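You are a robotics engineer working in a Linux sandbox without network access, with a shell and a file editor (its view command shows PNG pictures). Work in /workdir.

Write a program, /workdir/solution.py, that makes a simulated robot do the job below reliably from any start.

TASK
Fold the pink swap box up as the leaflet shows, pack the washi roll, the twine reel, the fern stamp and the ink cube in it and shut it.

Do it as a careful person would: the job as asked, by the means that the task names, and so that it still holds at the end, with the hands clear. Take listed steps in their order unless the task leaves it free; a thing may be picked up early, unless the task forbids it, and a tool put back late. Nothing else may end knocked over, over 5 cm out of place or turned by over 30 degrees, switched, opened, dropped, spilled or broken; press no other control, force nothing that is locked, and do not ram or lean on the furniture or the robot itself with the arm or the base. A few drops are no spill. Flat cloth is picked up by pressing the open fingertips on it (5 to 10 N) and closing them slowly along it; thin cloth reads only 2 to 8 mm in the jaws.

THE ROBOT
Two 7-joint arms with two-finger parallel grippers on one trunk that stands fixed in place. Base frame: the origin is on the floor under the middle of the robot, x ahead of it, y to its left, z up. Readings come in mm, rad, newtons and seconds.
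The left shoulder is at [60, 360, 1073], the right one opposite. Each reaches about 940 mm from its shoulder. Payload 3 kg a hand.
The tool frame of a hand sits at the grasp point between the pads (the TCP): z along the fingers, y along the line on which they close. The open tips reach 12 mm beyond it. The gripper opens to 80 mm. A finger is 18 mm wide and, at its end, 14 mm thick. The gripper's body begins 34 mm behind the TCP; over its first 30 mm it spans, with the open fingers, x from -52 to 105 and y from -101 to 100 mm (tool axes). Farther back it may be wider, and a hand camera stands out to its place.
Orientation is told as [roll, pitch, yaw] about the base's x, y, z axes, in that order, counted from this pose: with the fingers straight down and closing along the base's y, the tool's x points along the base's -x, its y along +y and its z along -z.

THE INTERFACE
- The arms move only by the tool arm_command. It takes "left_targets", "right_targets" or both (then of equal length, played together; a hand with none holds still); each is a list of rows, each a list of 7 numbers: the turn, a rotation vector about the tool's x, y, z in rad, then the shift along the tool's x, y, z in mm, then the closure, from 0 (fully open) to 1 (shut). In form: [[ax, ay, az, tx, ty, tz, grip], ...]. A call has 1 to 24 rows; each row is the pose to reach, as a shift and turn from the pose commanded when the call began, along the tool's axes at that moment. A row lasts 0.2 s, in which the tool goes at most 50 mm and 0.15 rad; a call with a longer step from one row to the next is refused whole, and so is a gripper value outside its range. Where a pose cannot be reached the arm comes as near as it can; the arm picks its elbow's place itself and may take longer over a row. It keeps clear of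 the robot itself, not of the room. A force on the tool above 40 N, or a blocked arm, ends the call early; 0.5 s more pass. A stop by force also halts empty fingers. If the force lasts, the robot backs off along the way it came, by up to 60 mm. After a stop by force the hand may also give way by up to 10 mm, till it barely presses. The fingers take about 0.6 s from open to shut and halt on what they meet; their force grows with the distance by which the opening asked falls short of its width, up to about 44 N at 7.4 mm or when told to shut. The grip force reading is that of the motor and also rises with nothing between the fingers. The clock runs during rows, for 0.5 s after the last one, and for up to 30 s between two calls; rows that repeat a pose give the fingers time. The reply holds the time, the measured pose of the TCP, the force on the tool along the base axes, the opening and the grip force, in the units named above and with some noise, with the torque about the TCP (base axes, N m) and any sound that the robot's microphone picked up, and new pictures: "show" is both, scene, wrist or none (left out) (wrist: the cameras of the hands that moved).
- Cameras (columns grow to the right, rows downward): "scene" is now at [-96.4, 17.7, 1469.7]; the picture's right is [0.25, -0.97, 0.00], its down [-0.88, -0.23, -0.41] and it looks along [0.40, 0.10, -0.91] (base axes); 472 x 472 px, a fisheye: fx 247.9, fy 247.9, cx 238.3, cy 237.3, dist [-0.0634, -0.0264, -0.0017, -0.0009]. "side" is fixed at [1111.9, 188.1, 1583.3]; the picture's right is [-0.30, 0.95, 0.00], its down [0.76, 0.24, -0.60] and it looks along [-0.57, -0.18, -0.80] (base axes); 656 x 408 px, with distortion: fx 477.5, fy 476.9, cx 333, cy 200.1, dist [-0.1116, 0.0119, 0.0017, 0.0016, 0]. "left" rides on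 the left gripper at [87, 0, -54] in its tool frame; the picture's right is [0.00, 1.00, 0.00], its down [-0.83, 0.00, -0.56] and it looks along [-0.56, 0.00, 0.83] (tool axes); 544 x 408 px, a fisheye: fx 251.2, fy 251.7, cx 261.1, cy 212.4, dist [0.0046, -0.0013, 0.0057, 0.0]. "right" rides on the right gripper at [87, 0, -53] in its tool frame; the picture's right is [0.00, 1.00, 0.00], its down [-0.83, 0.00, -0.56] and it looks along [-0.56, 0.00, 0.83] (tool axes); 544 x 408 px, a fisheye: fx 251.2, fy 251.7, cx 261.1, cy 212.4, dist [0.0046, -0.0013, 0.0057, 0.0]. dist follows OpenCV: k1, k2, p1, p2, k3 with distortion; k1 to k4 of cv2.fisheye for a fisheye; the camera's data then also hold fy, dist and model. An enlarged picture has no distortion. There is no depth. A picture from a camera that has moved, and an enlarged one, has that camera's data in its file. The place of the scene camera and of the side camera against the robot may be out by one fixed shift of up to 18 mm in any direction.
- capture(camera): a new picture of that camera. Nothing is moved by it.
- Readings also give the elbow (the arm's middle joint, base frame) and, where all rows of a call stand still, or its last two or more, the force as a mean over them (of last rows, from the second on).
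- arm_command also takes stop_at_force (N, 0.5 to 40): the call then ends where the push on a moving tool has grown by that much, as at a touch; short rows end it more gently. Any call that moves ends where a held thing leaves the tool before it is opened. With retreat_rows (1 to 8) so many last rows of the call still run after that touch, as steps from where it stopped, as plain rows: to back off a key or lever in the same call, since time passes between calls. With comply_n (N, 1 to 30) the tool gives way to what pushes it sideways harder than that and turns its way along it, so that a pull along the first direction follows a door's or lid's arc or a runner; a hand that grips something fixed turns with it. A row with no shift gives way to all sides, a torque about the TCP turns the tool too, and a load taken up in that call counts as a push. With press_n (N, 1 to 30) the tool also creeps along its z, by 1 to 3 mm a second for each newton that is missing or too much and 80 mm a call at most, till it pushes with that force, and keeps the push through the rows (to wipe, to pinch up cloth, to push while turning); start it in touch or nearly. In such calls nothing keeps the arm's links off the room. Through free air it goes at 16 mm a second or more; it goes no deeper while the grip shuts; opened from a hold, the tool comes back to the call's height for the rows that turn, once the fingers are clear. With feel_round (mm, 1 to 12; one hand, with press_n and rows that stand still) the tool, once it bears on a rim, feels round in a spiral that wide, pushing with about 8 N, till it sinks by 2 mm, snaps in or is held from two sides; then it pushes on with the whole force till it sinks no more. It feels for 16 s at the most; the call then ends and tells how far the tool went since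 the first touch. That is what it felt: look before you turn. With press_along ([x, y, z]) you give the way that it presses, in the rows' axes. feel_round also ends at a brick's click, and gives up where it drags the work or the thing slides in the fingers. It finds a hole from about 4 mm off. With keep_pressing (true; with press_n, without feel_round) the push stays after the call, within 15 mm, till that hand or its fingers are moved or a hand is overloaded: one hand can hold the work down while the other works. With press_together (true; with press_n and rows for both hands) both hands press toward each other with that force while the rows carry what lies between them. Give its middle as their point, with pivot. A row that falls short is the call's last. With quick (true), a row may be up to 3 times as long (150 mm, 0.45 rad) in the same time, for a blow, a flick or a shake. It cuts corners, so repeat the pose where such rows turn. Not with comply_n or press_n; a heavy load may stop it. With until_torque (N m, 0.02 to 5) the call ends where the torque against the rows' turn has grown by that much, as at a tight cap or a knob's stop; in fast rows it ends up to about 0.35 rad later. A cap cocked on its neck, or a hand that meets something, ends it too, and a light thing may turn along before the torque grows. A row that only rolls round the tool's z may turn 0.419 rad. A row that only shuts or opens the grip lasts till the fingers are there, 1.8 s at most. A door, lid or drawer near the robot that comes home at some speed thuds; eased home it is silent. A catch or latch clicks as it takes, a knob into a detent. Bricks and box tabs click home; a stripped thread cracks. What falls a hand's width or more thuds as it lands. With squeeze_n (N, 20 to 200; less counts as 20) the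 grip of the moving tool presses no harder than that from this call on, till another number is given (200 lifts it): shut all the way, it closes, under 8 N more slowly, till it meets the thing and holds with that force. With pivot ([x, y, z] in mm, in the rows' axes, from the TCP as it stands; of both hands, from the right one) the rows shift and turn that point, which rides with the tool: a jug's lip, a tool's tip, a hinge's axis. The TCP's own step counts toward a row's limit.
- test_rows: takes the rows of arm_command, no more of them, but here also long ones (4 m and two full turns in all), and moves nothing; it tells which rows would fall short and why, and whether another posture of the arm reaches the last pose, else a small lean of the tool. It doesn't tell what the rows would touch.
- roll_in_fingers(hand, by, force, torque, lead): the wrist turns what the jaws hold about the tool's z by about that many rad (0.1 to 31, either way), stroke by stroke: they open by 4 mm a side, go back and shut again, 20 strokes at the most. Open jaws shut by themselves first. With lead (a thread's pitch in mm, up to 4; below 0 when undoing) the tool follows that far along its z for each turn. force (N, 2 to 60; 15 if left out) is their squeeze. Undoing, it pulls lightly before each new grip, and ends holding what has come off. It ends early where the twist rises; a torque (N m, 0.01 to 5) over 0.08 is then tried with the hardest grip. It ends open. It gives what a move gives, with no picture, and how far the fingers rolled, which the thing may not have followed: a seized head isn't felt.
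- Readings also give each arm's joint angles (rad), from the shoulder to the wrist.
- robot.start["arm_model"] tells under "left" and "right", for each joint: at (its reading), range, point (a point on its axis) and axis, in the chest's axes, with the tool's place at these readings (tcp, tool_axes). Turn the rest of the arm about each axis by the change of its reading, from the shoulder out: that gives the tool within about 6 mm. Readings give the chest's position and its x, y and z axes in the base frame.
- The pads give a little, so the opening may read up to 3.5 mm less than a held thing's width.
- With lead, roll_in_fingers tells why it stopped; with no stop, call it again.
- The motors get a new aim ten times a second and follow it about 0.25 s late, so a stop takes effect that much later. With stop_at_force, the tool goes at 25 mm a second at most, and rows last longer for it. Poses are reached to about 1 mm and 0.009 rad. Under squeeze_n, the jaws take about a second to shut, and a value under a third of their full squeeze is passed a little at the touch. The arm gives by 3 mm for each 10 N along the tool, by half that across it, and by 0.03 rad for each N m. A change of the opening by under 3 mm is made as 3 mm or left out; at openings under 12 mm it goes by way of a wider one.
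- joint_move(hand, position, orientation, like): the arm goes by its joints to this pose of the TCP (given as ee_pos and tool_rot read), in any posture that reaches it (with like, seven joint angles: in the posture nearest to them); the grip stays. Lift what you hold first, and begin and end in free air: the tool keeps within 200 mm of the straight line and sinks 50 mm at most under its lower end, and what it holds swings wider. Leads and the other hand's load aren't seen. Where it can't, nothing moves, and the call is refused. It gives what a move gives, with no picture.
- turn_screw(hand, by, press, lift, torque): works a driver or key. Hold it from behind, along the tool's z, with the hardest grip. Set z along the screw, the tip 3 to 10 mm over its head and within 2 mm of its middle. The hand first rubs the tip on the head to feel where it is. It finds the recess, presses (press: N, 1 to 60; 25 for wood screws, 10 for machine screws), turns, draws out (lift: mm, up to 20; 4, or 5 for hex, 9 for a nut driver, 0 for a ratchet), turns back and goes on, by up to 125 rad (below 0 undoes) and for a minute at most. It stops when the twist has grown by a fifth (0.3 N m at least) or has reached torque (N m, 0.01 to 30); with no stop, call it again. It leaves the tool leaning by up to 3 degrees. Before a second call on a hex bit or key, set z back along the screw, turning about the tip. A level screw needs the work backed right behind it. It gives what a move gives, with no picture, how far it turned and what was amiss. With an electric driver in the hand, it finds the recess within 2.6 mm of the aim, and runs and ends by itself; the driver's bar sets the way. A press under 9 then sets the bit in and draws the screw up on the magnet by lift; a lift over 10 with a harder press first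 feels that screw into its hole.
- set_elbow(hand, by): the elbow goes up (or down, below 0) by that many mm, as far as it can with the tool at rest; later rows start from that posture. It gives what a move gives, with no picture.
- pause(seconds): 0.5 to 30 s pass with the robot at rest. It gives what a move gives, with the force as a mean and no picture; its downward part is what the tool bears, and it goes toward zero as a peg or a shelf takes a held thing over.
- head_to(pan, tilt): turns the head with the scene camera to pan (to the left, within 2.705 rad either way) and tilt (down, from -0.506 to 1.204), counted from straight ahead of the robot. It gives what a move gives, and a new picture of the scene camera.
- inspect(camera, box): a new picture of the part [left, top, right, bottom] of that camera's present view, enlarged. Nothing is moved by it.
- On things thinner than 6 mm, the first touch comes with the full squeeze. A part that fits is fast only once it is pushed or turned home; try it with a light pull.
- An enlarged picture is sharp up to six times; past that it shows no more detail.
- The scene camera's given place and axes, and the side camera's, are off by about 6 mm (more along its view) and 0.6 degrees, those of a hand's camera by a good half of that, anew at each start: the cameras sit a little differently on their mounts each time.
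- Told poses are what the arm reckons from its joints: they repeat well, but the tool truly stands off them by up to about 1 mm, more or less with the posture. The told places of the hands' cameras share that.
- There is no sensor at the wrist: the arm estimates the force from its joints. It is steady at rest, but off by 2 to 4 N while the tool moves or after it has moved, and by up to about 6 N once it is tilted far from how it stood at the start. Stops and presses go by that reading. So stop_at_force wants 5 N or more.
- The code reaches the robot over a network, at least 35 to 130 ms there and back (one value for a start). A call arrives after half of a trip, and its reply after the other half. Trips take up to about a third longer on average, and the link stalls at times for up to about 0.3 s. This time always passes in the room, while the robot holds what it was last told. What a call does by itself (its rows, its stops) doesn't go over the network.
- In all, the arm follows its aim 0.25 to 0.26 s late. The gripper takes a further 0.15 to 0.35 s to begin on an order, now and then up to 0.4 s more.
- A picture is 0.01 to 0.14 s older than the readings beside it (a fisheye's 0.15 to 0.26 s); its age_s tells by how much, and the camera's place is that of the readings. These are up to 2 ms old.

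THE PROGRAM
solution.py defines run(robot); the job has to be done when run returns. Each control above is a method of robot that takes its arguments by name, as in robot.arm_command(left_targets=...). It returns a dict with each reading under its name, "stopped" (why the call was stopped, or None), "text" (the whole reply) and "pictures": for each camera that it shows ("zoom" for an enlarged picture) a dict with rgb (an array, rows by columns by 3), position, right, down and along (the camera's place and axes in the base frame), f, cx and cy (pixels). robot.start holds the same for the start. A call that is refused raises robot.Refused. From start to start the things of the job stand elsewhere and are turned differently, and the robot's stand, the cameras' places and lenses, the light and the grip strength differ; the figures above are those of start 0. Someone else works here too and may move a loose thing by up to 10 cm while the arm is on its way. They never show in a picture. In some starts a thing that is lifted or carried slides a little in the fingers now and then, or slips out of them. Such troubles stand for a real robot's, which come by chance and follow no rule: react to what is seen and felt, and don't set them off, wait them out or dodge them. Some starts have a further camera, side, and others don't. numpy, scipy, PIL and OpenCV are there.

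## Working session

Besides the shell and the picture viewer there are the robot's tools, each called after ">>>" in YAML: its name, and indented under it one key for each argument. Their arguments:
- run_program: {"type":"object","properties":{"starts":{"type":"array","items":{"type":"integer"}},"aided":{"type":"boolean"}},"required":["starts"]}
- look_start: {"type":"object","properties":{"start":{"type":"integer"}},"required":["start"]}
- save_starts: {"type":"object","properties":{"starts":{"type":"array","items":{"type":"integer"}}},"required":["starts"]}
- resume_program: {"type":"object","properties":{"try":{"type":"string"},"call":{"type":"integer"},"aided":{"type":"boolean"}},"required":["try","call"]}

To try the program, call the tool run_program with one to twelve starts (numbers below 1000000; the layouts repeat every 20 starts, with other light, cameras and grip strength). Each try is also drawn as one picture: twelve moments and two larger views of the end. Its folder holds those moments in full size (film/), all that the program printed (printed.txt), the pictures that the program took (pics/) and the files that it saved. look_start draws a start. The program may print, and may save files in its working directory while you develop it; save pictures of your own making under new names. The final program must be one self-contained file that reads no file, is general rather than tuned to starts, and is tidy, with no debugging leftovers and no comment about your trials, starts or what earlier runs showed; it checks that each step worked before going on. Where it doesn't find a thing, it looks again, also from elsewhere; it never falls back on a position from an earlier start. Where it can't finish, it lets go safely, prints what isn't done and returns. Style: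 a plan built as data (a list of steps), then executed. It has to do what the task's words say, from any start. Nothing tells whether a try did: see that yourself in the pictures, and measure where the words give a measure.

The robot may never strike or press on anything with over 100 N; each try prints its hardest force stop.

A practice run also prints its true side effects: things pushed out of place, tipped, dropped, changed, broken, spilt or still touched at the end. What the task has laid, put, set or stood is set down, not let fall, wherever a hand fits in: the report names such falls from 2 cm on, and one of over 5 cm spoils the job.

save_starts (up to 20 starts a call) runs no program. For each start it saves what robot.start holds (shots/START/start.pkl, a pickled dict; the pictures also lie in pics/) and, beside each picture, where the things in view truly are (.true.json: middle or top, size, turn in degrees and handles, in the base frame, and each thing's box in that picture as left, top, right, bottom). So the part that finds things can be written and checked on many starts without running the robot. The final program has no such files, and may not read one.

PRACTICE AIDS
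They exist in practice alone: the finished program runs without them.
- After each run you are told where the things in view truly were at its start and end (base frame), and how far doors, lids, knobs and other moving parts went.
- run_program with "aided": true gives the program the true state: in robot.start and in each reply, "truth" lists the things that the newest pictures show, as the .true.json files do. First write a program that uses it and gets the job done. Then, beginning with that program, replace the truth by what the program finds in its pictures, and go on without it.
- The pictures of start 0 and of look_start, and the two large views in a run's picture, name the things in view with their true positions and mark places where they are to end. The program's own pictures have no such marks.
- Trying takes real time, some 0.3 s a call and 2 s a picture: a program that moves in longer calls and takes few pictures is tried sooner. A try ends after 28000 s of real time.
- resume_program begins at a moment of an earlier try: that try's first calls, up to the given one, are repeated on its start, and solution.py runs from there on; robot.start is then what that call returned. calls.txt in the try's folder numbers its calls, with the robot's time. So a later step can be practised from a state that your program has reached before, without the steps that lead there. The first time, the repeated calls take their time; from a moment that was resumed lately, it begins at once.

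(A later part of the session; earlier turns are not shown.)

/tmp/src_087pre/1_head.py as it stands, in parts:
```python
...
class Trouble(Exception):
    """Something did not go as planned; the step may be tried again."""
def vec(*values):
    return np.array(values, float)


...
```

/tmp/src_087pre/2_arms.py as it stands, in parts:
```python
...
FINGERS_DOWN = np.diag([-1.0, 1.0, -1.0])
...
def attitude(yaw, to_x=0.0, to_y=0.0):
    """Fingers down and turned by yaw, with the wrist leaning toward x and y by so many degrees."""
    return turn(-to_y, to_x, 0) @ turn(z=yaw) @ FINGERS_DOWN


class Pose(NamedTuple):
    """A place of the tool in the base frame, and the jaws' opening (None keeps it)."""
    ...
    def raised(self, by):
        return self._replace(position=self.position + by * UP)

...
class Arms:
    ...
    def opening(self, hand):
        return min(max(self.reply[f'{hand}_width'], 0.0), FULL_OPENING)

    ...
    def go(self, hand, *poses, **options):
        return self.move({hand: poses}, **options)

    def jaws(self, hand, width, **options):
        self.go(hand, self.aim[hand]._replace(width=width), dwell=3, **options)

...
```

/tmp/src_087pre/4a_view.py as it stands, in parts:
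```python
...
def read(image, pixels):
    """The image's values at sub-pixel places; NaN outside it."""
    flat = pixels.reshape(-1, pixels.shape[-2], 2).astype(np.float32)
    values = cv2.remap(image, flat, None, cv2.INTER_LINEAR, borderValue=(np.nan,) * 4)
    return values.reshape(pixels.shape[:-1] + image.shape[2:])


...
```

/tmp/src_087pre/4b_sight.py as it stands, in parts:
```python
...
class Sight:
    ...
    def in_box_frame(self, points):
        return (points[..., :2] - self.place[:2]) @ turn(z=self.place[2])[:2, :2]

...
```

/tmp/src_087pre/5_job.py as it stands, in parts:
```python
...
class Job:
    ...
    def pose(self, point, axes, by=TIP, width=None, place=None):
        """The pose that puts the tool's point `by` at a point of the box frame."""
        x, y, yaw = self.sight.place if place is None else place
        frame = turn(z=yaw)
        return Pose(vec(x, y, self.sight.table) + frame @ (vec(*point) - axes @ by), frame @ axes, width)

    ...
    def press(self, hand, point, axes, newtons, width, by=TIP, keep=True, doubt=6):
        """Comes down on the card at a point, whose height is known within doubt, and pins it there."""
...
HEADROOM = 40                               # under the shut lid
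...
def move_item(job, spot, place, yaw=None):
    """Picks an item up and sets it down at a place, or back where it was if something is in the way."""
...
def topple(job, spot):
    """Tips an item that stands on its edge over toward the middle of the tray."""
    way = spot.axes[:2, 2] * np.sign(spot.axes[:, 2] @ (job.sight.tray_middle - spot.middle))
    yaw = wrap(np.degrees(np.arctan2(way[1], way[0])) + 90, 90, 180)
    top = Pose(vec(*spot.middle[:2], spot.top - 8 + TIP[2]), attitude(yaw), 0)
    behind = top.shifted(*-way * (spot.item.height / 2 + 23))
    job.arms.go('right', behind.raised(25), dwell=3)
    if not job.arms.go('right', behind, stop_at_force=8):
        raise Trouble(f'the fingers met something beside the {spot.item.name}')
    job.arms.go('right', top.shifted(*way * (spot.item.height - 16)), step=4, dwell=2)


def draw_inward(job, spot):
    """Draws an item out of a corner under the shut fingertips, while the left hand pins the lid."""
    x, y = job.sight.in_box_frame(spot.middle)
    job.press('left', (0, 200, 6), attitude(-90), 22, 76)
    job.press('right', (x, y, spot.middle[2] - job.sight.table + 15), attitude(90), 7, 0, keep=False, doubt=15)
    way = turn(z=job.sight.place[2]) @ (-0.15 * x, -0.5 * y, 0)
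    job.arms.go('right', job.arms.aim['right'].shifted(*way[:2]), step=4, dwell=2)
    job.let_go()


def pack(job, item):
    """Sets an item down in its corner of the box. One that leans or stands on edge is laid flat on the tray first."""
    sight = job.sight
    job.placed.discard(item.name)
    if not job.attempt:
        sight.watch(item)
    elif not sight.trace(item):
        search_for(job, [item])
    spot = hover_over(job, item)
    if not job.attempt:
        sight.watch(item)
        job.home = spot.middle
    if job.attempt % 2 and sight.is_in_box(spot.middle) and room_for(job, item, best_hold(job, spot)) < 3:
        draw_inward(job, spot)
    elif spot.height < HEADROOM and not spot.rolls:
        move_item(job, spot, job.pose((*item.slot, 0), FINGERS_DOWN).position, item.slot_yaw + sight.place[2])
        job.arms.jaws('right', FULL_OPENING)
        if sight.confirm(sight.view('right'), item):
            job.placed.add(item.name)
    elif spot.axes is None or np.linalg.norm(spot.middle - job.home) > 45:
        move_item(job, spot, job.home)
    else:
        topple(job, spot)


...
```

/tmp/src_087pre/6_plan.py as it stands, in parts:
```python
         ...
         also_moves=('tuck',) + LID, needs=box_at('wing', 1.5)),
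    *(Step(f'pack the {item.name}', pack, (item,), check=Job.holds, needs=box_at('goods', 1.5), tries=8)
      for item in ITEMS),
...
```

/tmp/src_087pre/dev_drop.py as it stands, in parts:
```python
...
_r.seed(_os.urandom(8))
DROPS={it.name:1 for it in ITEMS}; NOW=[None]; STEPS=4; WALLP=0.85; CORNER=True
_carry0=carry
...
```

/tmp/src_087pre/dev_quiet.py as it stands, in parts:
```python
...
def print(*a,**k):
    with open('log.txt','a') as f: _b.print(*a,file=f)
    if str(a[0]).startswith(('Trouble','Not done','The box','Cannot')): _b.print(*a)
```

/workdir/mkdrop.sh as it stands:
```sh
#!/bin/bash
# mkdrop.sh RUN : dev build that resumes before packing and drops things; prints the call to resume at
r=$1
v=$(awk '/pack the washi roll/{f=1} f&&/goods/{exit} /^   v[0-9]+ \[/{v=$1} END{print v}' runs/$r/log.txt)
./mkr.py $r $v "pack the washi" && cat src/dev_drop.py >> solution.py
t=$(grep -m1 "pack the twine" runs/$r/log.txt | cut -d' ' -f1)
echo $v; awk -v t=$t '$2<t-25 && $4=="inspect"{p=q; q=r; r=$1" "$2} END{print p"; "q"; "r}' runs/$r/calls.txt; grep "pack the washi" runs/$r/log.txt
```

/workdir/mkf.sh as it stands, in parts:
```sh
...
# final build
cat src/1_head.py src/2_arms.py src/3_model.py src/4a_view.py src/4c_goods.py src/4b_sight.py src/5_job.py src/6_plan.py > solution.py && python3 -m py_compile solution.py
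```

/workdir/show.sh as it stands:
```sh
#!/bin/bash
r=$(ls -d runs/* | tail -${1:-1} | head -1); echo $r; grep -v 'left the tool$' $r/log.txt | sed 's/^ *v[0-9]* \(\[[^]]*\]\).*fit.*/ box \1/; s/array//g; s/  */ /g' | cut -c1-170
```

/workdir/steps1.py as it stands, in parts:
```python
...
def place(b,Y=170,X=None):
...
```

```bash
cd /workdir; mv solution_081_keep.txt my/solution_081.py.txt; sed -n 1,86p src/3_model.py; ./show.sh | head -120; cat runs/086*/printed.txt | tail -12
```

```text
# ---------------------------------------------------------------------------------------------- the box

CARD = 2.8
FLOOR_X, FLOOR_Y = 74.0, 79.0               # from the middle to the creases round the floor
WALL, WALL_TOP = 43.5, 6.0
LID_X, LID_LENGTH = 70.0, 145.5
SIDE_WIDTH, WING_WIDTH, TUCK_WIDTH = 42.0, 33.5, 35.0
EAR_Y = 75.5
RIM = WALL + CARD                           # height of the standing walls
FRONT_MIDDLE = -FLOOR_Y + WALL_TOP / 2      # y of the middle of the double front wall


class Panel(NamedTuple):
    """A part of the flat blank; it folds up about the line from hinge along axis."""
    parent: Optional[str]
    hinge: tuple
    axis: tuple
    outline: tuple


def both_halves(*points):
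    return points + tuple((-x, y) for x, y in reversed(points))


def build_panels():
    panels = {
        'floor': Panel(None, (0, 0), (1, 0), both_halves((74, -79), (74, 79))),
        'front wall': Panel('floor', (0, -79), (-1, 0), both_halves((75, -122), (75, -79))),
        'wall top': Panel('front wall', (0, -122), (-1, 0), both_halves((71, -128), (71, -122))),
        'inner wall': Panel('wall top', (0, -128), (-1, 0), both_halves(
            (22, -167.7), (24, -170.5), (57, -170.5), (59, -167.7), (68, -167.7), (70.7, -128))),
        'back wall': Panel('floor', (0, 79), (1, 0), both_halves((73, 79), (73, 122.5))),
        'lid': Panel('back wall', (0, 122.5), (1, 0), both_halves((70, 122.5), (70, 269.5))),
        'tuck': Panel('lid', (0, 269.5), (1, 0), both_halves((65, 269.5), (52.5, 304))),
    }
    far = {
        'side': Panel('floor', (74, 0), (0, -1), ((74, -75), (116, -75), (116, 76), (74, 76))),
        'front ear': Panel('{} side', (0, -75), (-1, 0),
                           ((77, -75), (77, -129.3), (104.3, -129.3), (114, -110.5), (114, -75))),
        'back ear': Panel('{} side', (0, 76), (1, 0),
                          ((77, 76), (114, 76), (114, 107), (104, 126.3), (77, 126.3))),
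        'wing': Panel('lid', (70, 0), (0, -1), ((70, 130), (76, 131.5), (82, 135.5), (89, 143), (96, 153.5),
                                                (103.5, 167), (103.5, 249.5), (70, 262.5))),
    }
    for name, p in far.items():
        for side, s in (('far', 1), ('near', -1)):
            panels[f'{side} {name}'] = Panel(p.parent.format(side), (s * p.hinge[0], p.hinge[1]),
                                             (p.axis[0], s * p.axis[1]),
                                             tuple((s * x, y) for x, y in p.outline[::s]))
    return panels


PANELS = build_panels()


class Looks(NamedTuple):
    """Colours as the logarithms of red, green and blue, counted from those of the tray."""
    bands: tuple                            # of the side: lower and upper height, how far it stands back, and colour
    top: tuple
    marks: tuple = ()                       # ellipses on the top: half axes, turn and colour
    underside: Optional[tuple] = None       # where it is unlike the top


class Item(NamedTuple):
    """One of the goods: its size and looks, and where and with which yaw of the hand it is set in the box."""
    name: str
    length: float
    width: float                            # the size that the jaws close on
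    height: float
    period: float                           # the least turn that leaves it as it was; 0 for a round thing
    looks: Looks
    slot: tuple
    slot_yaw: float

    def ways_to_lie(self):
        """Its own axes as it stands upright, and as it rests on each of the faces that are unlike its foot."""
        on_end = [turn(y=90)] if self.length > self.width else []
        upside_down = [turn(x=180)] if self.looks.underside else []
        return [np.eye(3), turn(x=90)] + on_end + upside_down


WHITE, GREY, WOOD, BOX_PINK = (0.05, 0.08, 0.05), (-0.8, -0.8, -0.8), (-0.55, -0.8, -1.1), (-0.15, -0.6, -0.45)
ITEMS = (
    Item('washi roll', 45, 45, 20, 0, slot=(-28, 37), slot_yaw=155, looks=Looks(
        bands=((0, 20, 0, (-1.4, -0.8, -0.8)),),
        top=(-0.7, -0.2, -0.15), marks=((16, 16, 0, WHITE), (14, 14, 0, GREY)))),
runs/086_start136
 box [522.9 68.9 0.7]
803 pack the washi roll
803 slide the box into place
 box [533.6 59.5 0.6]
 v3 goods washi 0 0.89 [ 1. 1.5 -0.9] tilt 0
 move washi roll h20 slot yaw 90 w 61 room 19 [ 86.8 -155.9]
 DROP washi roll still at [ 43. -51.]
 box [533.4 59.6 0.5]
 v5 trace washi 0.83 (([ 4. , -1.1, -5.3]), 'at', ([ 43.2, -49. ]), 26, 'tilt', 49) 0.5s
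 v6 goods washi 0 0.40 [-11. 29.9 -12.9] 0.58 [ 1. -8.6 -0.4] tilt 49
 draw inward, room -3.5
 box [533.1 59.3 0.6]
 v8 trace washi 0.64 (([ 1.1, -3.3, 7.6]), 'at', ([ 46.6, -31.8]), 26, 'tilt', 90) 0.5s
 v9 goods washi 0 0.39 [ -6.9 9.7 -12.9] 0.81 [ 0.1 1.2 -0.4] tilt 90
 move washi roll h45 home yaw 2 w 36 room 8 [ 46.7 -30.6]
Trouble in "pack the washi roll": stopped in row 2 (right hand): the held thing left the tool; the commanded pose is now the measured one
 box [533.1 58.2 0.4]
 v11 trace washi 0.70 (([ 0.7, -1. , 3.6]), 'at', ([ 42.6, -47.5]), 13, 'tilt', 0) 0.5s
 v12 goods washi 0 0.36 [1.7 2. 0.1] 0.50 [ 1.7 -9. 12.6] tilt 0
 draw inward, room -3.0
 box [533.1 58.3 0.3]
 v14 trace washi 0.78 (([1.4, 0.2, 4.4]), 'at', ([ 37.8, -24.5]), 13, 'tilt', 0) 0.5s
 v15 goods washi 0 0.82 [1.4 0.7 0.1] 0.44 [-7.1 -4.8 12.6] tilt 0
 move washi roll h20 slot yaw 27 w 55 room 5 [ 39.2 -23.8]
Trouble in "pack the washi roll": the fingers met something beside the washi roll
 box [533.3 55.5 -0.2]
 v17 trace washi 0.79 (([ 0.4, -0.2, 3.7]), 'at', ([ 38.7, -23.4]), 13, 'tilt', 0) 0.5s
 v18 goods washi 0 0.83 [-0.1 0.3 0.1] 0.44 [-8.6 -4.7 12.6] tilt 0
 move washi roll h20 slot yaw 152 w 55 room 5 [ 38.7 -23.1]
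 v19 goods washi 0 0.83 [1.4 1.1 0.1] tilt 0
 box [533.7 54.4 -0.2]
988 pack the twine reel
 v21 goods twine 0 0.94 [ 0.5 1. -0.9] tilt 0
 move twine reel h30 slot yaw 90 w 52 room 24 [ 92.4 -230.1]
 DROP twine reel still at [ 42. -43.]
 box [533.6 54.4 -0.2]
 v23 trace twine 0.77 (([ 2.8, -2.9, 2.1]), 'at', ([ 43.5, -44.2]), 18, 'tilt', 0) 0.5s
 v24 goods twine 0 0.66 [0.3 1.1 0.1] 0.46 [-3.2 24.1 3.1] tilt 0
 draw inward, room -3.1
 box [533.9 54.3 -0.1]
 v26 trace twine 0.71 (([ 2.7, -2.3, 2.4]), 'at', ([ 42.2, -42.2]), 18, 'tilt', 0) 0.6s
 v27 goods twine 0 0.69 [0.7 0.7 0.1] 0.44 [-2.8 24.7 3.1] tilt 0
 move twine reel h30 slot yaw 135 w 42 room -2 [ 42.9 -41.5]
Trouble in "pack the twine reel": the fingers met something beside the twine reel
 box [532.8 51.3 -1. ]
 v29 trace twine 0.76 (([ 4.1, -3.7, 2.2]), 'at', ([ 42. , -42.5]), 18, 'tilt', 0) 0.5s
 v30 goods twine 0 0.69 [1.6 0.8 0.1] 0.44 [-1.9 23.3 3.1] tilt 0
 draw inward, room -3.2
 box [532.9 51. -1. ]
 v32 trace twine 0.74 (([ 2.8, -3.2, 3.5]), 'at', ([ 40.8, -39.3]), 18, 'tilt', 0) 0.5s
 v33 goods twine 0 0.74 [ 1.3 -0.2 0.1] 0.45 [-2.2 23.8 3.1] tilt 0
 move twine reel h30 slot yaw 136 w 42 room -1 [ 42.1 -39.5]
Trouble in "pack the twine reel": the fingers met something beside the twine reel
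 box [536.9 47.9 -3. ]
 v35 trace twine 0.72 (([ 1.9, -1.9, 3.9]), 'at', ([ 41.2, -38.8]), 18, 'tilt', 0) 0.4s
 v36 goods twine 0 0.77 [0.4 1.1 0.1] 0.45 [-1.1 25.1 3.1] tilt 0
 draw inward, room 0.3
 box [536.9 47.6 -3. ]
 v38 trace twine 0.71 (([ 1.8, -0.6, 3.2]), 'at', ([ 39. , -34.6]), 18, 'tilt', 0) 0.5s
 v39 goods twine 0 0.79 [1.3 0.4 0.1] 0.41 [-22.7 7.9 3.1] tilt 0
 move twine reel h30 slot yaw 141 w 42 room 3 [ 40.3 -34.1]
 v40 goods twine 0 0.77 [-0.2 0.5 0.1] tilt 0
 box [538.1 42.3 -3.1]
1186 pack the fern stamp
 v42 goods fern 0 0.86 [ 1. 1. -0.9] tilt 0
 move fern stamp h22 slot yaw 98 w 50 room 43 [ 11.7 -140.9]
 DROP fern stamp still at [ 49. -44.]
 box [538.5 42.3 -2.9]
 v44 trace fern 0.77 (([-2.5, -1.3, 3.9]), 'at', ([ 47.3, -35. ]), 14, 'tilt', 0) 0.5s
 v45 goods fern 0 0.49 [-1. -0.3 0.1] 0.49 [-3.5 5.7 5.9] 0.45 [ 3.5 -0.8 12.9] 0.25 [22.5 17.7 0.1] tilt 0
 draw inward, room -2.0
 box [538.9 42. -2.9]
 v47 trace fern 0.73 (([ 3.2, -0.8, 4.4]), 'at', ([ 41. , -16.9]), 14, 'tilt', 0) 0.6s
 v48 goods fern 0 0.61 [0.7 0.7 0.1] 0.48 [1.2 1.2 5.9] 0.50 [ 9.7 -3.8 12.9] 0.25 [ 24.7 -35.8 0.1] tilt 0
 move fern stamp ball home yaw 159 w 68 room 4 [ 44.2 -17.6]
 box [539.1 38.8 -3.4]
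1284 slide the box into place
 box [534. 59.8 0. ]
 v51 trace fern 0.80 (([-0.9, 0.3, 5.2]), 'at', ([ 8. , -158.8]), 15, 'tilt', 0) 0.4s
 v52 goods fern 0 0.86 [ 1.6 0.8 -0.9] 0.52 [ 1.1 -4.7 4.9] 0.49 [ 2.1 -15.7 11.9] 0.25 [-0.9 -8.2 -0.9] tilt 0
 move fern stamp h22 slot yaw 160 w 50 room 26 [ 9.6 -158.1]
 v53 goods fern 0 0.68 [1. 0.8 0.1] tilt 0
 box [534.2 59.9 0. ]
1338 pack the ink cube
 v55 goods ink c 0 0.88 [ 1. 0.5 -0.4] tilt 0
 move ink cube h21 slot yaw 87 w 49 room 99 [ 11.7 -239.4]
 DROP ink cube still at [-51. -44.]
 box [534.2 59.8 0. ]
 v57 trace ink c 0.52 (([1.9, 0. , 1.9]), 'at', ([-50.2, -44.8]), 13, 'tilt', 0) 0.4s
 v58 goods ink c 0 0.54 [1.4 2.5 0.6] 0.36 [ 1.4 11.5 6.6] 0.24 [-1.6 7. 0.6] tilt 0
 draw inward, room -3.5
 box [534.2 59.7 0. ]
 v60 trace ink c 0.62 (([-1.7, 0.8, 1.8]), 'at', ([-42.2, -22.7]), 13, 'tilt', 0) 0.5s
 v61 goods ink c 0 0.67 [1.3 0.3 0.6] 0.23 [ 2.3 27.8 6.6] 0.25 [-5.7 33.8 0.6] tilt 0
 move ink cube h21 slot yaw 178 w 43 room 3 [-41. -22.4]
 v62 goods ink c 0 0.76 [1.2 0.7 0.6] tilt 0
 box [534.3 59.6 0. ]
The box part is done
Trouble in "pack the washi roll": left the tool
Trouble in "pack the washi roll": stopped in row 2 (right hand): the held thing left the tool; the commanded pose is now the measured one
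Trouble in "pack the washi roll": the fingers met something beside the washi roll
Trouble in "pack the twine reel": left the tool
Trouble in "pack the twine reel": the fingers met something beside the twine reel
Trouble in "pack the twine reel": the fingers met something beside the twine reel
Trouble in "pack the fern stamp": left the tool
Trouble in "pack the ink cube": left the tool
The box part is done
```

```bash
cd /workdir; cat >> src/dev_drop.py <<'EOF'
MODE='tilt'
if MODE=='tilt':
    def carry(job,spot,goal):
        if DROPS[spot.item.name]>0:
            DROPS[spot.item.name]-=1; a=job.arms; p=a.aim['right']; t=job.sight.table
            up=Pose(vec(*p.position[:2],t+85),attitude(180)); a.go('right',p.raised(50),up,step=25)
            a.go('right',Pose(up.position,attitude(180,-80,0)),dwell=2)
            a.go('right',Pose(vec(*p.position[:2],t+50),attitude(180,-80,0)),step=5,dwell=2)
            a.carrying=False; a.jaws('right',a.opening('right')+14)
            a.go('right',Pose(up.position+(0,0,40),attitude(180,-80,0)),Pose(up.position+(0,0,40),attitude(180)),dwell=1)
            print('   TILTED',spot.item.name); raise Trouble('left the tool')
        _carry0(job,spot,goal)
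EOF
./mkdrop.sh 068_start136
```

```text
v22
461 801.1; 464 809.0; 474 822.9
801 pack the washi roll
```

>>> resume_program:
  try: "068_start136"
  call: 461
  aided: true

```text
start 136: the program ran to its end; ended at 1157 s after 261 calls; force stops 0; side effects: none; picture: runs/087_start136/film.png
truly, at the start (base frame, mm): pink swap box middle [589.0, 172.0, 761.0], turned 13.0 degrees; washi roll middle [621.0, -97.0, 774.0], turned -87.0 degrees; pink swap box inside top [588.0, 174.0, 763.0], turned 13.0 degrees; twine reel middle [625.0, -177.0, 779.0], turned -87.0 degrees; fern stamp middle [541.0, -100.0, 775.0], turned -83.0 degrees; ink cube middle [545.0, -180.0, 774.0], turned -92.0 degrees; pink swap box left back ear middle [473.0, 248.0, 761.0], turned to 0.0 degrees (shut 90.0, open 0.0); cream goods tray middle [583.0, -138.0, 766.0], turned -87.0 degrees; pink swap box back wall middle [565.0, 270.0, 761.0], turned to -0.0 degrees (shut 90.0, open 0.0); pink swap box left side middle [495.0, 150.0, 761.0], turned to 0.0 degrees (shut 90.0, open 0.0); pink swap box left lid wing middle [459.0, 346.0, 761.0], turned to 0.0 degrees (shut 90.0, open 0.0); pink swap box lid middle [543.0, 363.0, 761.0], turned to 0.0 degrees (shut 90.0, open 0.0); pink swap box right back ear middle [658.0, 292.0, 761.0], turned to 0.0 degrees (shut 90.0, open 0.0); pink swap box right side middle [682.0, 195.0, 761.0], turned to 0.0 degrees (shut 90.0, open 0.0); journal cover middle [832.0, -235.0, 799.0], turned to -0.0 degrees (shut 0.0, open 192.0); pink swap box left front ear middle [519.0, 50.0, 761.0], turned to -0.0 degrees (shut 90.0, open 0.0)
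truly, at the end (base frame, mm): pink swap box middle [532.0, 60.0, 761.0], turned 1.0 degrees; washi roll middle [505.0, 95.0, 773.0], turned -85.0 degrees; pink swap box inside top [532.0, 61.0, 763.0], turned 1.0 degrees; twine reel middle [548.0, -179.0, 782.0], turned 93.0 degrees; fern stamp middle [538.0, -100.0, 775.0], turned -84.0 degrees; ink cube middle [515.0, -180.0, 774.0], turned -88.0 degrees; pink swap box lid flap middle [529.0, 318.0, 822.0], turned to 96.4 degrees (shut 90.0, open 0.0); pink swap box lid middle [530.0, 253.0, 787.0], turned to 6.6 degrees (shut 90.0, open 0.0); pink swap box left lid wing middle [451.0, 251.0, 801.0], turned to 58.1 degrees (shut 90.0, open 0.0); pink swap box right lid wing middle [609.0, 253.0, 800.0], turned to 53.7 degrees (shut 90.0, open 0.0); pink swap box wall top middle [533.0, -16.0, 805.0], turned to 87.6 degrees (shut 90.0, open 0.0); cream goods tray middle [580.0, -138.0, 766.0], turned -88.0 degrees; pink swap box front wall middle [533.0, -20.0, 783.0], turned to 89.3 degrees (shut 90.0, open 0.0); pink swap box inner wall middle [533.0, -13.0, 784.0], turned to 91.4 degrees (shut 90.0, open 0.0); pink swap box back wall middle [531.0, 160.0, 765.0], turned to 8.3 degrees (shut 90.0, open 0.0); pink swap box left back ear middle [481.0, 135.0, 783.0], turned to 89.1 degrees (shut 90.0, open 0.0)
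truly, parts that move: pink swap box left back ear turns from 90 (shut) to 0 (open) degrees: 0 at the start, 0 to 89.1 on the way, 89.1 at the end; pink swap box back wall turns from 90 (shut) to 0 (open) degrees: -0 at the start, -0 to 8.3 on the way, 8.3 at the end; pink swap box left side turns from 90 (shut) to 0 (open) degrees: 0 at the start, 0 to 89.4 on the way, 89.4 at the end; pink swap box left lid wing turns from 90 (shut) to 0 (open) degrees: 0 at the start, 0 to 58.1 on the way, 58.1 at the end; pink swap box lid turns from 90 (shut) to 0 (open) degrees: 0 at the start, 0 to 6.6 on the way, 6.6 at the end; pink swap box right back ear turns from 90 (shut) to 0 (open) degrees: 0 at the start, 0 to 89.2 on the way, 89.1 at the end; pink swap box right side turns from 90 (shut) to 0 (open) degrees: 0 at the start, 0 to 89.4 on the way, 89.4 at the end; journal cover turns from 0 (shut) to 192 (open) degrees: -0 at the start, -0 to -0 on the way, -0 at the end
Trouble in "pack the washi roll": left the tool
Trouble in "pack the washi roll": the fingers met something beside the washi roll
Trouble in "pack the twine reel": left the tool
Trouble in "pack the twine reel": the fingers met something beside the twine reel
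Trouble in "pack the twine reel": the fingers met something beside the twine reel
Trouble in "pack the twine reel": the fingers met something beside the twine reel
Trouble in "pack the twine reel": the fingers met something beside the twine reel
Trouble in "pack the twine reel": the fingers met something beside the twine reel
Trouble in "pack the twine reel": the fingers met something beside the twine reel
Trouble in "pack the twine reel": the fingers met something beside the twine reel
Trouble in "pack the twine reel": the fingers met something beside the twine reel
Trouble in "pack the twine reel": the fingers met something beside the twine reel
Trouble in "pack the twine reel": the fingers met something beside the twine reel
Trouble in "pack the twine reel": the fingers met something beside the twine reel
Not done pack the twine reel
```

```bash
cd /workdir; ./show.sh | head -90
```

```text
runs/087_start136
 box [522.8 68.8 0.7]
803 pack the washi roll
803 slide the box into place
 box [532.5 59.2 1. ]
 v3 goods washi 0 0.89 [ 1. 1. -0.9] tilt 0
 move washi roll h20 slot yaw 90 w 61 room 19 [ 86.9 -156.7]
 TILTED washi roll
 box [532.3 59.4 1. ]
 v5 trace washi 0.54 (([ 2.7, -0.5, 7.4]), 'at', ([ 97.1, -157. ]), 27, 'tilt', 90) 0.5s
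 v6 goods washi 0 0.24 [ -5.3 40.5 -13.9] 0.80 [ 2.2 1. -1.4] tilt 90
 topple
Trouble in "pack the washi roll": the fingers met something beside the washi roll
 box [532.3 59.5 0.9]
 v8 trace washi 0.54 (([ 0.6, -2.8, 7.8]), 'at', ([ 97.2, -152.1]), 27, 'tilt', 90) 0.5s
 v9 goods washi 0 0.24 [ 8.1 38.2 -13.9] 0.80 [ 0.1 1.2 -1.4] tilt 90
 topple
 box [532.2 59.3 0.9]
 v11 trace washi 0.59 (([-4. , 0.3, 6. ]), 'at', ([ 65.3, -153.4]), 14, 'tilt', 180) 0.5s
 v12 goods washi 0 0.91 [ 1.5 1.3 -0.9] 0.39 [ -2. -11.7 11.6] tilt 180
 move washi roll h20 slot yaw 50 w 61 room 9 [ 66.8 -152.2]
 v13 goods washi 0 0.85 [1.6 0.9 0.1] tilt 180
 box [532.6 59.8 0.9]
918 pack the twine reel
 v15 goods twine 0 0.94 [ 2. 0. -0.9] tilt 0
 move twine reel h30 slot yaw 90 w 52 room 25 [ 89.5 -237.3]
 TILTED twine reel
 box [532.3 59.8 0.9]
 v17 trace twine 0.47 (([ 3.9, 3.6, -4.8]), 'at', ([ 94. , -238.3]), 22, 'tilt', 90) 0.5s
 v18 goods twine 0 0.52 [-0.1 27.1 -3.9] 0.90 [ 1.4 1.6 -0.9] tilt 90
 topple
 box [532.4 59.7 0.9]
 v20 trace twine 0.49 (([-0.6, 1.7, -4.8]), 'at', ([ 51.7, -237.6]), 22, 'tilt', 90) 0.5s
 v21 goods twine 0 0.57 [29.9 8.7 -3.9] 0.88 [ 2.9 0.7 -0.9] tilt 90
 topple
 box [532.4 59.6 0.9]
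 v23 trace twine 0.45 (([-0.6, 2.3, -4.5]), 'at', ([ 11.7, -238.9]), 22, 'tilt', 90) 0.6s
 v24 goods twine 0 0.48 [ 1.9 27.3 -3.9] 0.86 [ 0.4 1.3 -0.9] tilt 90
 move twine reel h36 home yaw 88 w 46 room -14 [ 12.2 -237.6]
Trouble in "pack the twine reel": the fingers met something beside the twine reel
 box [532.5 59.6 0.9]
 v26 trace twine 0.46 (([-0.4, 1.4, -4.6]), 'at', ([ 11.7, -238.9]), 22, 'tilt', 90) 0.5s
 v27 goods twine 0 0.49 [ 2.1 28.4 -3.9] 0.85 [ 0.6 2.4 -0.9] tilt 90
 move twine reel h36 home yaw 88 w 46 room -13 [ 12.3 -236.5]
Trouble in "pack the twine reel": the fingers met something beside the twine reel
 box [532.5 59.6 0.9]
 v29 trace twine 0.46 (([-0. , 2.1, -4.6]), 'at', ([ 11.8, -238.8]), 22, 'tilt', 90) 0.6s
 v30 goods twine 0 0.48 [ 2. 27.6 -3.9] 0.86 [ 0.5 1.6 -0.9] tilt 90
 move twine reel h36 home yaw 90 w 46 room -14 [ 12.3 -237.2]
Trouble in "pack the twine reel": the fingers met something beside the twine reel
 box [532.5 59.9 0.9]
 v32 trace twine 0.46 (([-0.3, 1.6, -4.6]), 'at', ([ 11.6, -239.1]), 22, 'tilt', 90) 0.6s
 v33 goods twine 0 0.48 [ 2.2 27.6 -3.9] 0.85 [ 0.7 1.6 -0.9] tilt 90
 move twine reel h36 home yaw 88 w 46 room -14 [ 12.3 -237.5]
Trouble in "pack the twine reel": the fingers met something beside the twine reel
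 box [532.4 59.8 0.9]
 v35 trace twine 0.46 (([ 0.2, 2.1, -4.6]), 'at', ([ 11.9, -239. ]), 22, 'tilt', 90) 0.5s
 v36 goods twine 0 0.48 [ 2.2 28.1 -3.9] 0.86 [ 0.7 1.6 -0.9] tilt 90
 move twine reel h36 home yaw 90 w 46 room -15 [ 12.6 -237.4]
Trouble in "pack the twine reel": the fingers met something beside the twine reel
 box [532.3 59.8 0.9]
 v38 trace twine 0.46 (([-2.3, 1.6, -4.6]), 'at', ([ 11.8, -239. ]), 22, 'tilt', 90) 0.5s
 v39 goods twine 0 0.48 [ 2.2 27.6 -3.9] 0.85 [ 0.2 1.6 -0.9] tilt 90
 move twine reel h36 home yaw 88 w 46 room -14 [ 12.1 -237.5]
Trouble in "pack the twine reel": the fingers met something beside the twine reel
 box [532.3 59.7 0.9]
 v41 trace twine 0.46 (([-0.1, 1.8, -4.6]), 'at', ([ 11.8, -238.9]), 22, 'tilt', 90) 0.5s
 v42 goods twine 0 0.48 [ 1.4 28.3 -3.9] 0.85 [ 0.4 1.8 -0.9] tilt 90
 move twine reel h36 home yaw 90 w 46 room -14 [ 12.2 -237.1]
Trouble in "pack the twine reel": the fingers met something beside the twine reel
 box [532.5 59.7 1. ]
 v44 trace twine 0.46 (([-0.1, 1.6, -4.6]), 'at', ([ 11.5, -238.9]), 22, 'tilt', 90) 0.5s
 v45 goods twine 0 0.49 [ 1.9 27.1 -3.9] 0.86 [ 0.4 1.1 -0.9] tilt 90
 move twine reel h36 home yaw 90 w 46 room -14 [ 11.9 -237.8]
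Trouble in "pack the twine reel": the fingers met something beside the twine reel
 box [532.4 59.7 0.9]
 v47 trace twine 0.46 (([-0.4, 1.7, -4.6]), 'at', ([ 11.7, -238.9]), 22, 'tilt', 90) 0.6s
 v48 goods twine 0 0.48 [ 2.1 27.7 -3.9] 0.85 [ 0.6 1.7 -0.9] tilt 90
 move twine reel h36 home yaw 88 w 46 room -14 [ 12.3 -237.2]
Trouble in "pack the twine reel": the fingers met something beside the twine reel
 box [532.4 59.9 1. ]
 v50 trace twine 0.46 (([-0.4, 1.6, -4.6]), 'at', ([ 11.6, -239.2]), 22, 'tilt', 90) 0.5s
 v51 goods twine 0 0.48 [ 1.6 28.1 -3.9] 0.85 [ 0.1 2.1 -0.9] tilt 90
 move twine reel h36 home yaw 90 w 46 room -14 [ 11.8 -237.1]
Trouble in "pack the twine reel": the fingers met something beside the twine reel
 box [532.4 59.7 0.9]
 v53 trace twine 0.46 (([-0.2, 2.1, -4.5]), 'at', ([ 11.7, -239. ]), 22, 'tilt', 90) 0.5s
 v54 goods twine 0 0.48 [ 1.8 28.1 -3.9] 0.85 [ 0.3 2.1 -0.9] tilt 90
 move twine reel h36 home yaw 90 w 46 room -14 [ 12. -236.9]
Trouble in "pack the twine reel": the fingers met something beside the twine reel
```

View /workdir/runs/087_start136/film.png

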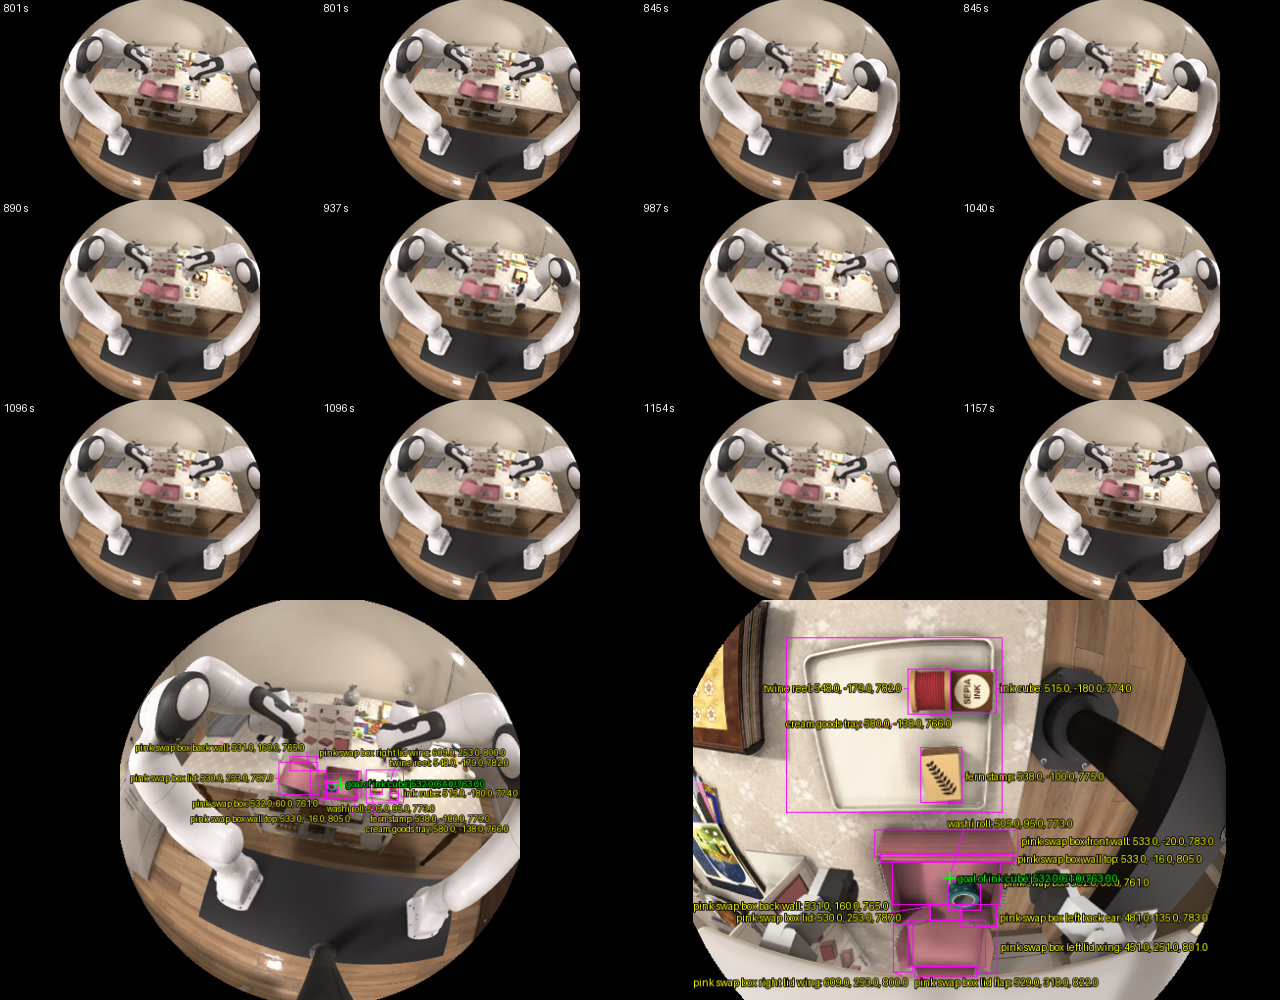

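```bash
cd /workdir; grep -n "topple" runs/087*/trace.txt | cut -c1-260 | head -20; grep -n "rolls" src/*.py
```

```text
src/3_model.py:131:    def rolls(self):
src/5_job.py:687:    elif spot.height < HEADROOM and not spot.rolls:
```

```bash
cd /workdir; cat src/dev_tail.py; sed -n 1,200p runs/087*/trace.txt | cut -c1-200 | awk 'NR>=28 && NR<=75'
```

```text
# ---- development logging
np.set_printoptions(precision=1,suppress=True,linewidth=200)
_move=Arms.move; _carry=carry_out; CUR=[None]; TRACE=[]
def move(self,paths,*a,**k):
    import traceback
    fr=[f for f in traceback.extract_stack()[:-1] if f.name not in('go','move','fly','jaws','bear','rise','press')][-1]
    try: return _move(self,paths,*a,**k)
    finally:
        r=self.reply; J=CUR[0]; line=f"{r['t']:.1f} {fr.name}:{fr.lineno}"
        for h in paths:
            m=self.measured(h); pl=J.sight.place if J.sight.place is not None else np.zeros(3); Q=turn(z=pl[2]).T
            line+=f" {h[0]} {Q@(m.tip-vec(pl[0],pl[1],J.sight.table))} F{Q@self.force(h)} w{r[h+'_width']} q{','.join('%.2f'%v for v in r[h+'_joint angles'])}"
        ex=[l for l in r['text'].split('\n') if 'out of reach' in l or l.startswith('heard')]
        if r['stopped']: ex.append(r['stopped'][:70])
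        if any('out of reach' in l or 'its limit' in l for l in ex): print('   !!',fr.name,fr.lineno,ex,np.round(r['left_joint angles'],2).tolist(),np.round(r['right_joint angles'],2).tolist())
        TRACE.append(line+' '+' '.join(ex)); open('trace.txt','w').write('\n'.join(TRACE))
Arms.move=move
_init=Job.__init__
def init(self,robot): _init(self,robot); CUR[0]=self
Job.__init__=init
def carry_out(job,step):
    if not step.is_done(job): print(f"{job.arms.reply['t']:.0f} {step.name}"); TRACE.append('== '+step.name)
    return _carry(job,step)
861.8 m2:2037 r [  99.9 -157.4   76.3] F[ 2.2 -0.2  0.7] w80.0 q0.40,0.55,0.04,1.90,-0.04,0.69,-1.12 
863.9 m2:2037 r [ 132.  -158.7   65.7] F[ 2.4 -0.3  0.6] w60.0 q0.38,0.65,0.03,1.76,-0.02,0.74,-1.09 
865.5 m2:2037 r [ 132.1 -158.8   50.2] F[ 1.2 -0.4  1.6] w28.2 q0.38,0.68,0.03,1.76,-0.02,0.71,-1.10 stopped in row 1 (right hand): the force on the tool changed by as muc
867.2 m2:2037 r [ 132.  -158.9   50.1] F[ 0.9 -0.4  1.3] w38.2 q0.38,0.68,0.03,1.76,-0.02,0.71,-1.10 
868.8 m2:2037 r [ 132.4 -158.   149.4] F[0.3 1.4 0.9] w38.2 q0.37,0.51,0.05,1.75,-0.02,0.88,-1.10 
870.1 m2:2037 r [  -0.6 -179.2  160.3] F[ 1.  -0.  -0.1] w80.0 q0.38,0.15,0.09,2.27,-0.03,0.72,-1.09 
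871.1 m2:2037 l [ -0.1 239.6 160.1] F[ 1.2  1.7 -1.2] w79.5 q0.07,-0.01,0.06,2.48,-0.00,0.66,-1.42 
874.2 m2:2037 r [  97.8 -154.9  160.1] F[ 0.1 -0.4 -0.5] w80.0 q0.36,0.41,0.08,1.88,-0.04,0.85,-1.12 
875.4 m2:2037 r [  97.9 -155.5   77. ] F[ 0.6 -0.8  0. ] w80.0 q0.39,0.55,0.05,1.90,-0.03,0.69,-1.12 
877.6 m2:2037 r [ 130.  -149.4   65.3] F[ 1.9 -0.2  1.5] w0.0 q0.38,0.65,0.05,1.76,-0.05,0.73,-1.16 
879.1 m2:2037 r [ 130.  -149.3   40.1] F[1.  1.2 2.5] w0.0 q0.38,0.70,0.05,1.75,-0.06,0.69,-1.16 
882.1 m2:2037 r [  93.3 -151.2   40.7] F[ 2.1 -0.6 -0.3] w0.0 q0.39,0.62,0.06,1.90,-0.07,0.62,-1.13 
883.7 m2:2037 r [  92.9 -150.7  149.7] F[ 1.8 -1.4 -0.1] w0.0 q0.37,0.42,0.08,1.90,-0.05,0.82,-1.14 
885.1 m2:2037 r [   0.9 -180.3  160.3] F[1.4 0.6 0.5] w79.5 q0.36,0.15,0.10,2.27,-0.02,0.73,-1.11 
886.0 m2:2037 l [  0.1 240.9 160. ] F[-0.5 -0.1  1.3] w79.5 q0.07,-0.00,0.05,2.48,0.00,0.67,-1.43 
889.9 m2:2037 r [  60.4 -152.2  160.9] F[ 1.  -1.   0.6] w79.5 q0.45,0.32,0.02,2.02,-0.01,0.80,-0.32 
891.3 m2:2037 r [  60.9 -152.8   62.2] F[ 1.4 -1.7  1.5] w79.5 q0.47,0.50,-0.01,2.03,0.01,0.60,-0.34 
893.5 m2:2037 r [  67.1 -152.    61.5] F[ 0.6 -0.8 -0.2] w60.5 q0.46,0.52,-0.00,2.01,-0.00,0.61,-0.39 
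896.0 m2:2037 r [  67.3 -151.9   13.7] F[0.1 0.4 1. ] w60.5 q0.46,0.62,0.00,1.99,-0.01,0.53,-0.39 
899.0 m2:2037 r [  67.2 -152.    13.7] F[0.1 0.3 1. ] w44.4 q0.46,0.62,0.00,1.99,-0.01,0.53,-0.39 
905.5 m2:2037 r [-28.   37.1  32.2] F[ 1.  -1.9 -0.9] w44.4 q0.44,0.70,0.38,1.85,-0.40,0.67,-1.67 
907.3 m2:2037 r [-27.7  37.5  12.3] F[ 1.2 -0.8  0.5] w44.4 q0.47,0.73,0.34,1.85,-0.40,0.62,-1.67 stopped in row 1 (right hand): the force on the tool changed by as muc
908.9 m2:2037 r [-27.7  37.4  12.3] F[ 1.2 -0.8  0.7] w51.4 q0.47,0.73,0.34,1.85,-0.40,0.62,-1.67 
910.3 m2:2037 r [-28.1  36.3  60.8] F[1.  0.4 0.4] w51.4 q0.43,0.64,0.39,1.87,-0.36,0.71,-1.70 
912.0 m2:2037 r [-27.9  36.3  60.9] F[0.9 0.4 0.6] w80.0 q0.43,0.64,0.39,1.87,-0.36,0.71,-1.70 
913.5 m2:2037 r [-27.6  36.8 150.5] F[ 1.7 -0.7 -0.5] w80.0 q0.38,0.48,0.45,1.86,-0.28,0.87,-1.75 
916.3 m2:2037 r [   0.  -179.9  159.5] F[ 2.7 -0.1 -0.1] w80.0 q0.20,0.16,0.26,2.27,-0.05,0.72,-1.08 
917.3 m2:2037 l [  0.3 239.7 160.1] F[0.6 2.2 1.2] w79.5 q0.07,0.00,0.06,2.47,0.00,0.67,-1.43 
== pack the twine reel
921.0 m2:2037 r [  88.  -238.4  159.4] F[ 1.   1.5 -0.1] w80.0 q0.32,0.31,-0.01,2.04,-0.00,0.79,-1.26 
922.3 m2:2037 r [  88.8 -237.7   62.4] F[ 1.  -1.9  0.2] w80.0 q0.34,0.49,-0.03,2.05,0.02,0.59,-1.27 
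924.0 m2:2037 r [  88.9 -237.9   61.3] F[-0.3 -1.4  0.2] w52.0 q0.33,0.50,-0.02,2.05,0.03,0.60,-1.28 
926.5 m2:2037 r [  88.8 -237.1   13.6] F[1.2 0.4 1. ] w52.0 q0.33,0.60,-0.01,2.02,0.03,0.52,-1.28 
928.9 m2:2037 r [  88.8 -237.1   13.6] F[1.2 0.3 1. ] w35.9 q0.33,0.60,-0.01,2.02,0.03,0.52,-1.28 
932.7 m2:2037 r [  89.5 -237.6   72.9] F[ 1.4 -1.4 -1.3] w35.9 q0.04,0.49,0.28,2.05,-0.21,0.63,-2.68 
936.8 m2:2037 r [ 100.9 -237.6   82.2] F[0.9 0.3 0. ] w35.9 q0.29,0.50,0.13,2.35,-2.69,1.15,-0.18 
939.2 m2:2037 r [ 106.9 -237.8   60.8] F[ 5.  -2.4 32.9] w35.9 q0.28,0.56,0.13,2.30,-2.71,1.12,-0.18 
942.0 m2:2037 r [ 107.  -237.9   61.2] F[ 0.4 -0.5  0.2] w49.9 q0.28,0.56,0.13,2.30,-2.71,1.11,-0.18 
945.7 m2:2037 r [  89.2 -237.5  112.6] F[-0.9 -1.5  0.9] w49.9 q-0.20,0.46,0.53,2.04,-0.33,0.74,-2.60 
947.4 m2:2037 r [  89.3 -237.5  112.4] F[-0.7 -1.4  0.8] w60.0 q-0.20,0.46,0.53,2.04,-0.33,0.74,-2.60 
948.6 m2:2037 r [  89.3 -237.8  150.1] F[ 3.6 -1.6 -0.2] w60.0 q-0.23,0.39,0.57,2.03,-0.28,0.81,-2.64 
949.6 m2:2037 l [ -0.4 239.2 160.2] F[-0.  -0.6 -1.4] w79.5 q0.07,-0.00,0.06,2.48,0.00,0.67,-1.43 
953.2 m2:2037 r [   0.2 -179.8  159.8] F[ 1.3 -0.   1.1] w78.9 q0.02,0.17,0.45,2.27,-0.12,0.72,-1.03 
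957.7 m2:2037 r [  97.6 -235.4  159.5] F[ 3.1  0.7 -0.6] w78.9 q0.28,0.33,0.03,2.00,-0.02,0.81,-1.24 
959.1 m2:2037 r [  97.4 -235.4   61.8] F[1.6 0.7 0.9] w78.9 q0.30,0.51,0.01,2.02,-0.02,0.61,-1.24 
961.3 m2:2037 r [ 133.8 -236.7   56.4] F[ 1.2 -0.7  1.3] w0.0 q0.27,0.60,0.02,1.87,-0.01,0.66,-1.30 
962.8 m2:2037 r [ 134.  -236.3   31.7] F[ 2.1 -1.1  0.9] w0.0 q0.27,0.65,0.02,1.86,-0.02,0.62,-1.29 
966.4 m2:2037 r [  82.1 -236.2   32.2] F[0.9 0.1 0.6] w0.0 q0.29,0.55,0.03,2.07,-0.02,0.53,-1.27 
```

```bash
cd /workdir; python3 - <<'EOF'
p='src/5_job.py'; s=open(p).read()
s=s.replace("""    job.arms.go('right', behind.raised(25), dwell=3)
""","""    job.arms.jaws('right', 0)
    job.arms.go('right', behind.raised(25), dwell=1)
""")
s=s.replace("""    x, y = job.sight.in_box_frame(spot.middle)
    job.press('left', (0, 200, 6), attitude(-90), 22, 76)
    job.press('right', (x, y, spot.middle[2] - job.sight.table + 15), attitude(90), 7, 0, keep=False, doubt=15)
""","""    x, y = job.sight.in_box_frame(spot.middle)
    rear = np.clip(1.25 * y, -56, 56)       # held there, it slides rather than tips
    job.press('left', (0, 200, 6), attitude(-90), 22, 76)
    job.press('right', (x, rear, spot.middle[2] - job.sight.table + 15), attitude(90), 7, 0, keep=False, doubt=15)
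""")
s=s.replace("""    elif spot.height < HEADROOM and not spot.rolls:
        move_item(job, spot, job.pose((*item.slot, 0), FINGERS_DOWN).position, item.slot_yaw + sight.place[2])
""","""    elif spot.height < HEADROOM:
        yaw = 90 if spot.rolls else item.slot_yaw       # so that it cannot roll into the way of a wing
        move_item(job, spot, job.pose((*item.slot, 0), FINGERS_DOWN).position, yaw + sight.place[2])
""")
s=s.replace('One that leans or stands on edge is laid flat on the tray first."""','One that leans or stands too tall is laid flat on the tray first."""')
open(p,'w').write(s)
p='src/6_plan.py'; s=open(p).read()
s=s.replace("tries=8)","tries=10)")
open(p,'w').write(s)
p='src/dev_drop.py'; s=open(p).read()
s=s.replace("t+50),attitude(180,-80,0)),step=5","t+54),attitude(180,-80,0)),step=5").replace("STEPS=4;","STEPS=9;")
open(p,'w').write(s)
EOF
awk 'length>120{print FILENAME": "FNR}' src/[1-6]*.py; ./mkdrop.sh 068_start136
```

```text
v22
461 801.1; 464 809.0; 474 822.9
801 pack the washi roll
```

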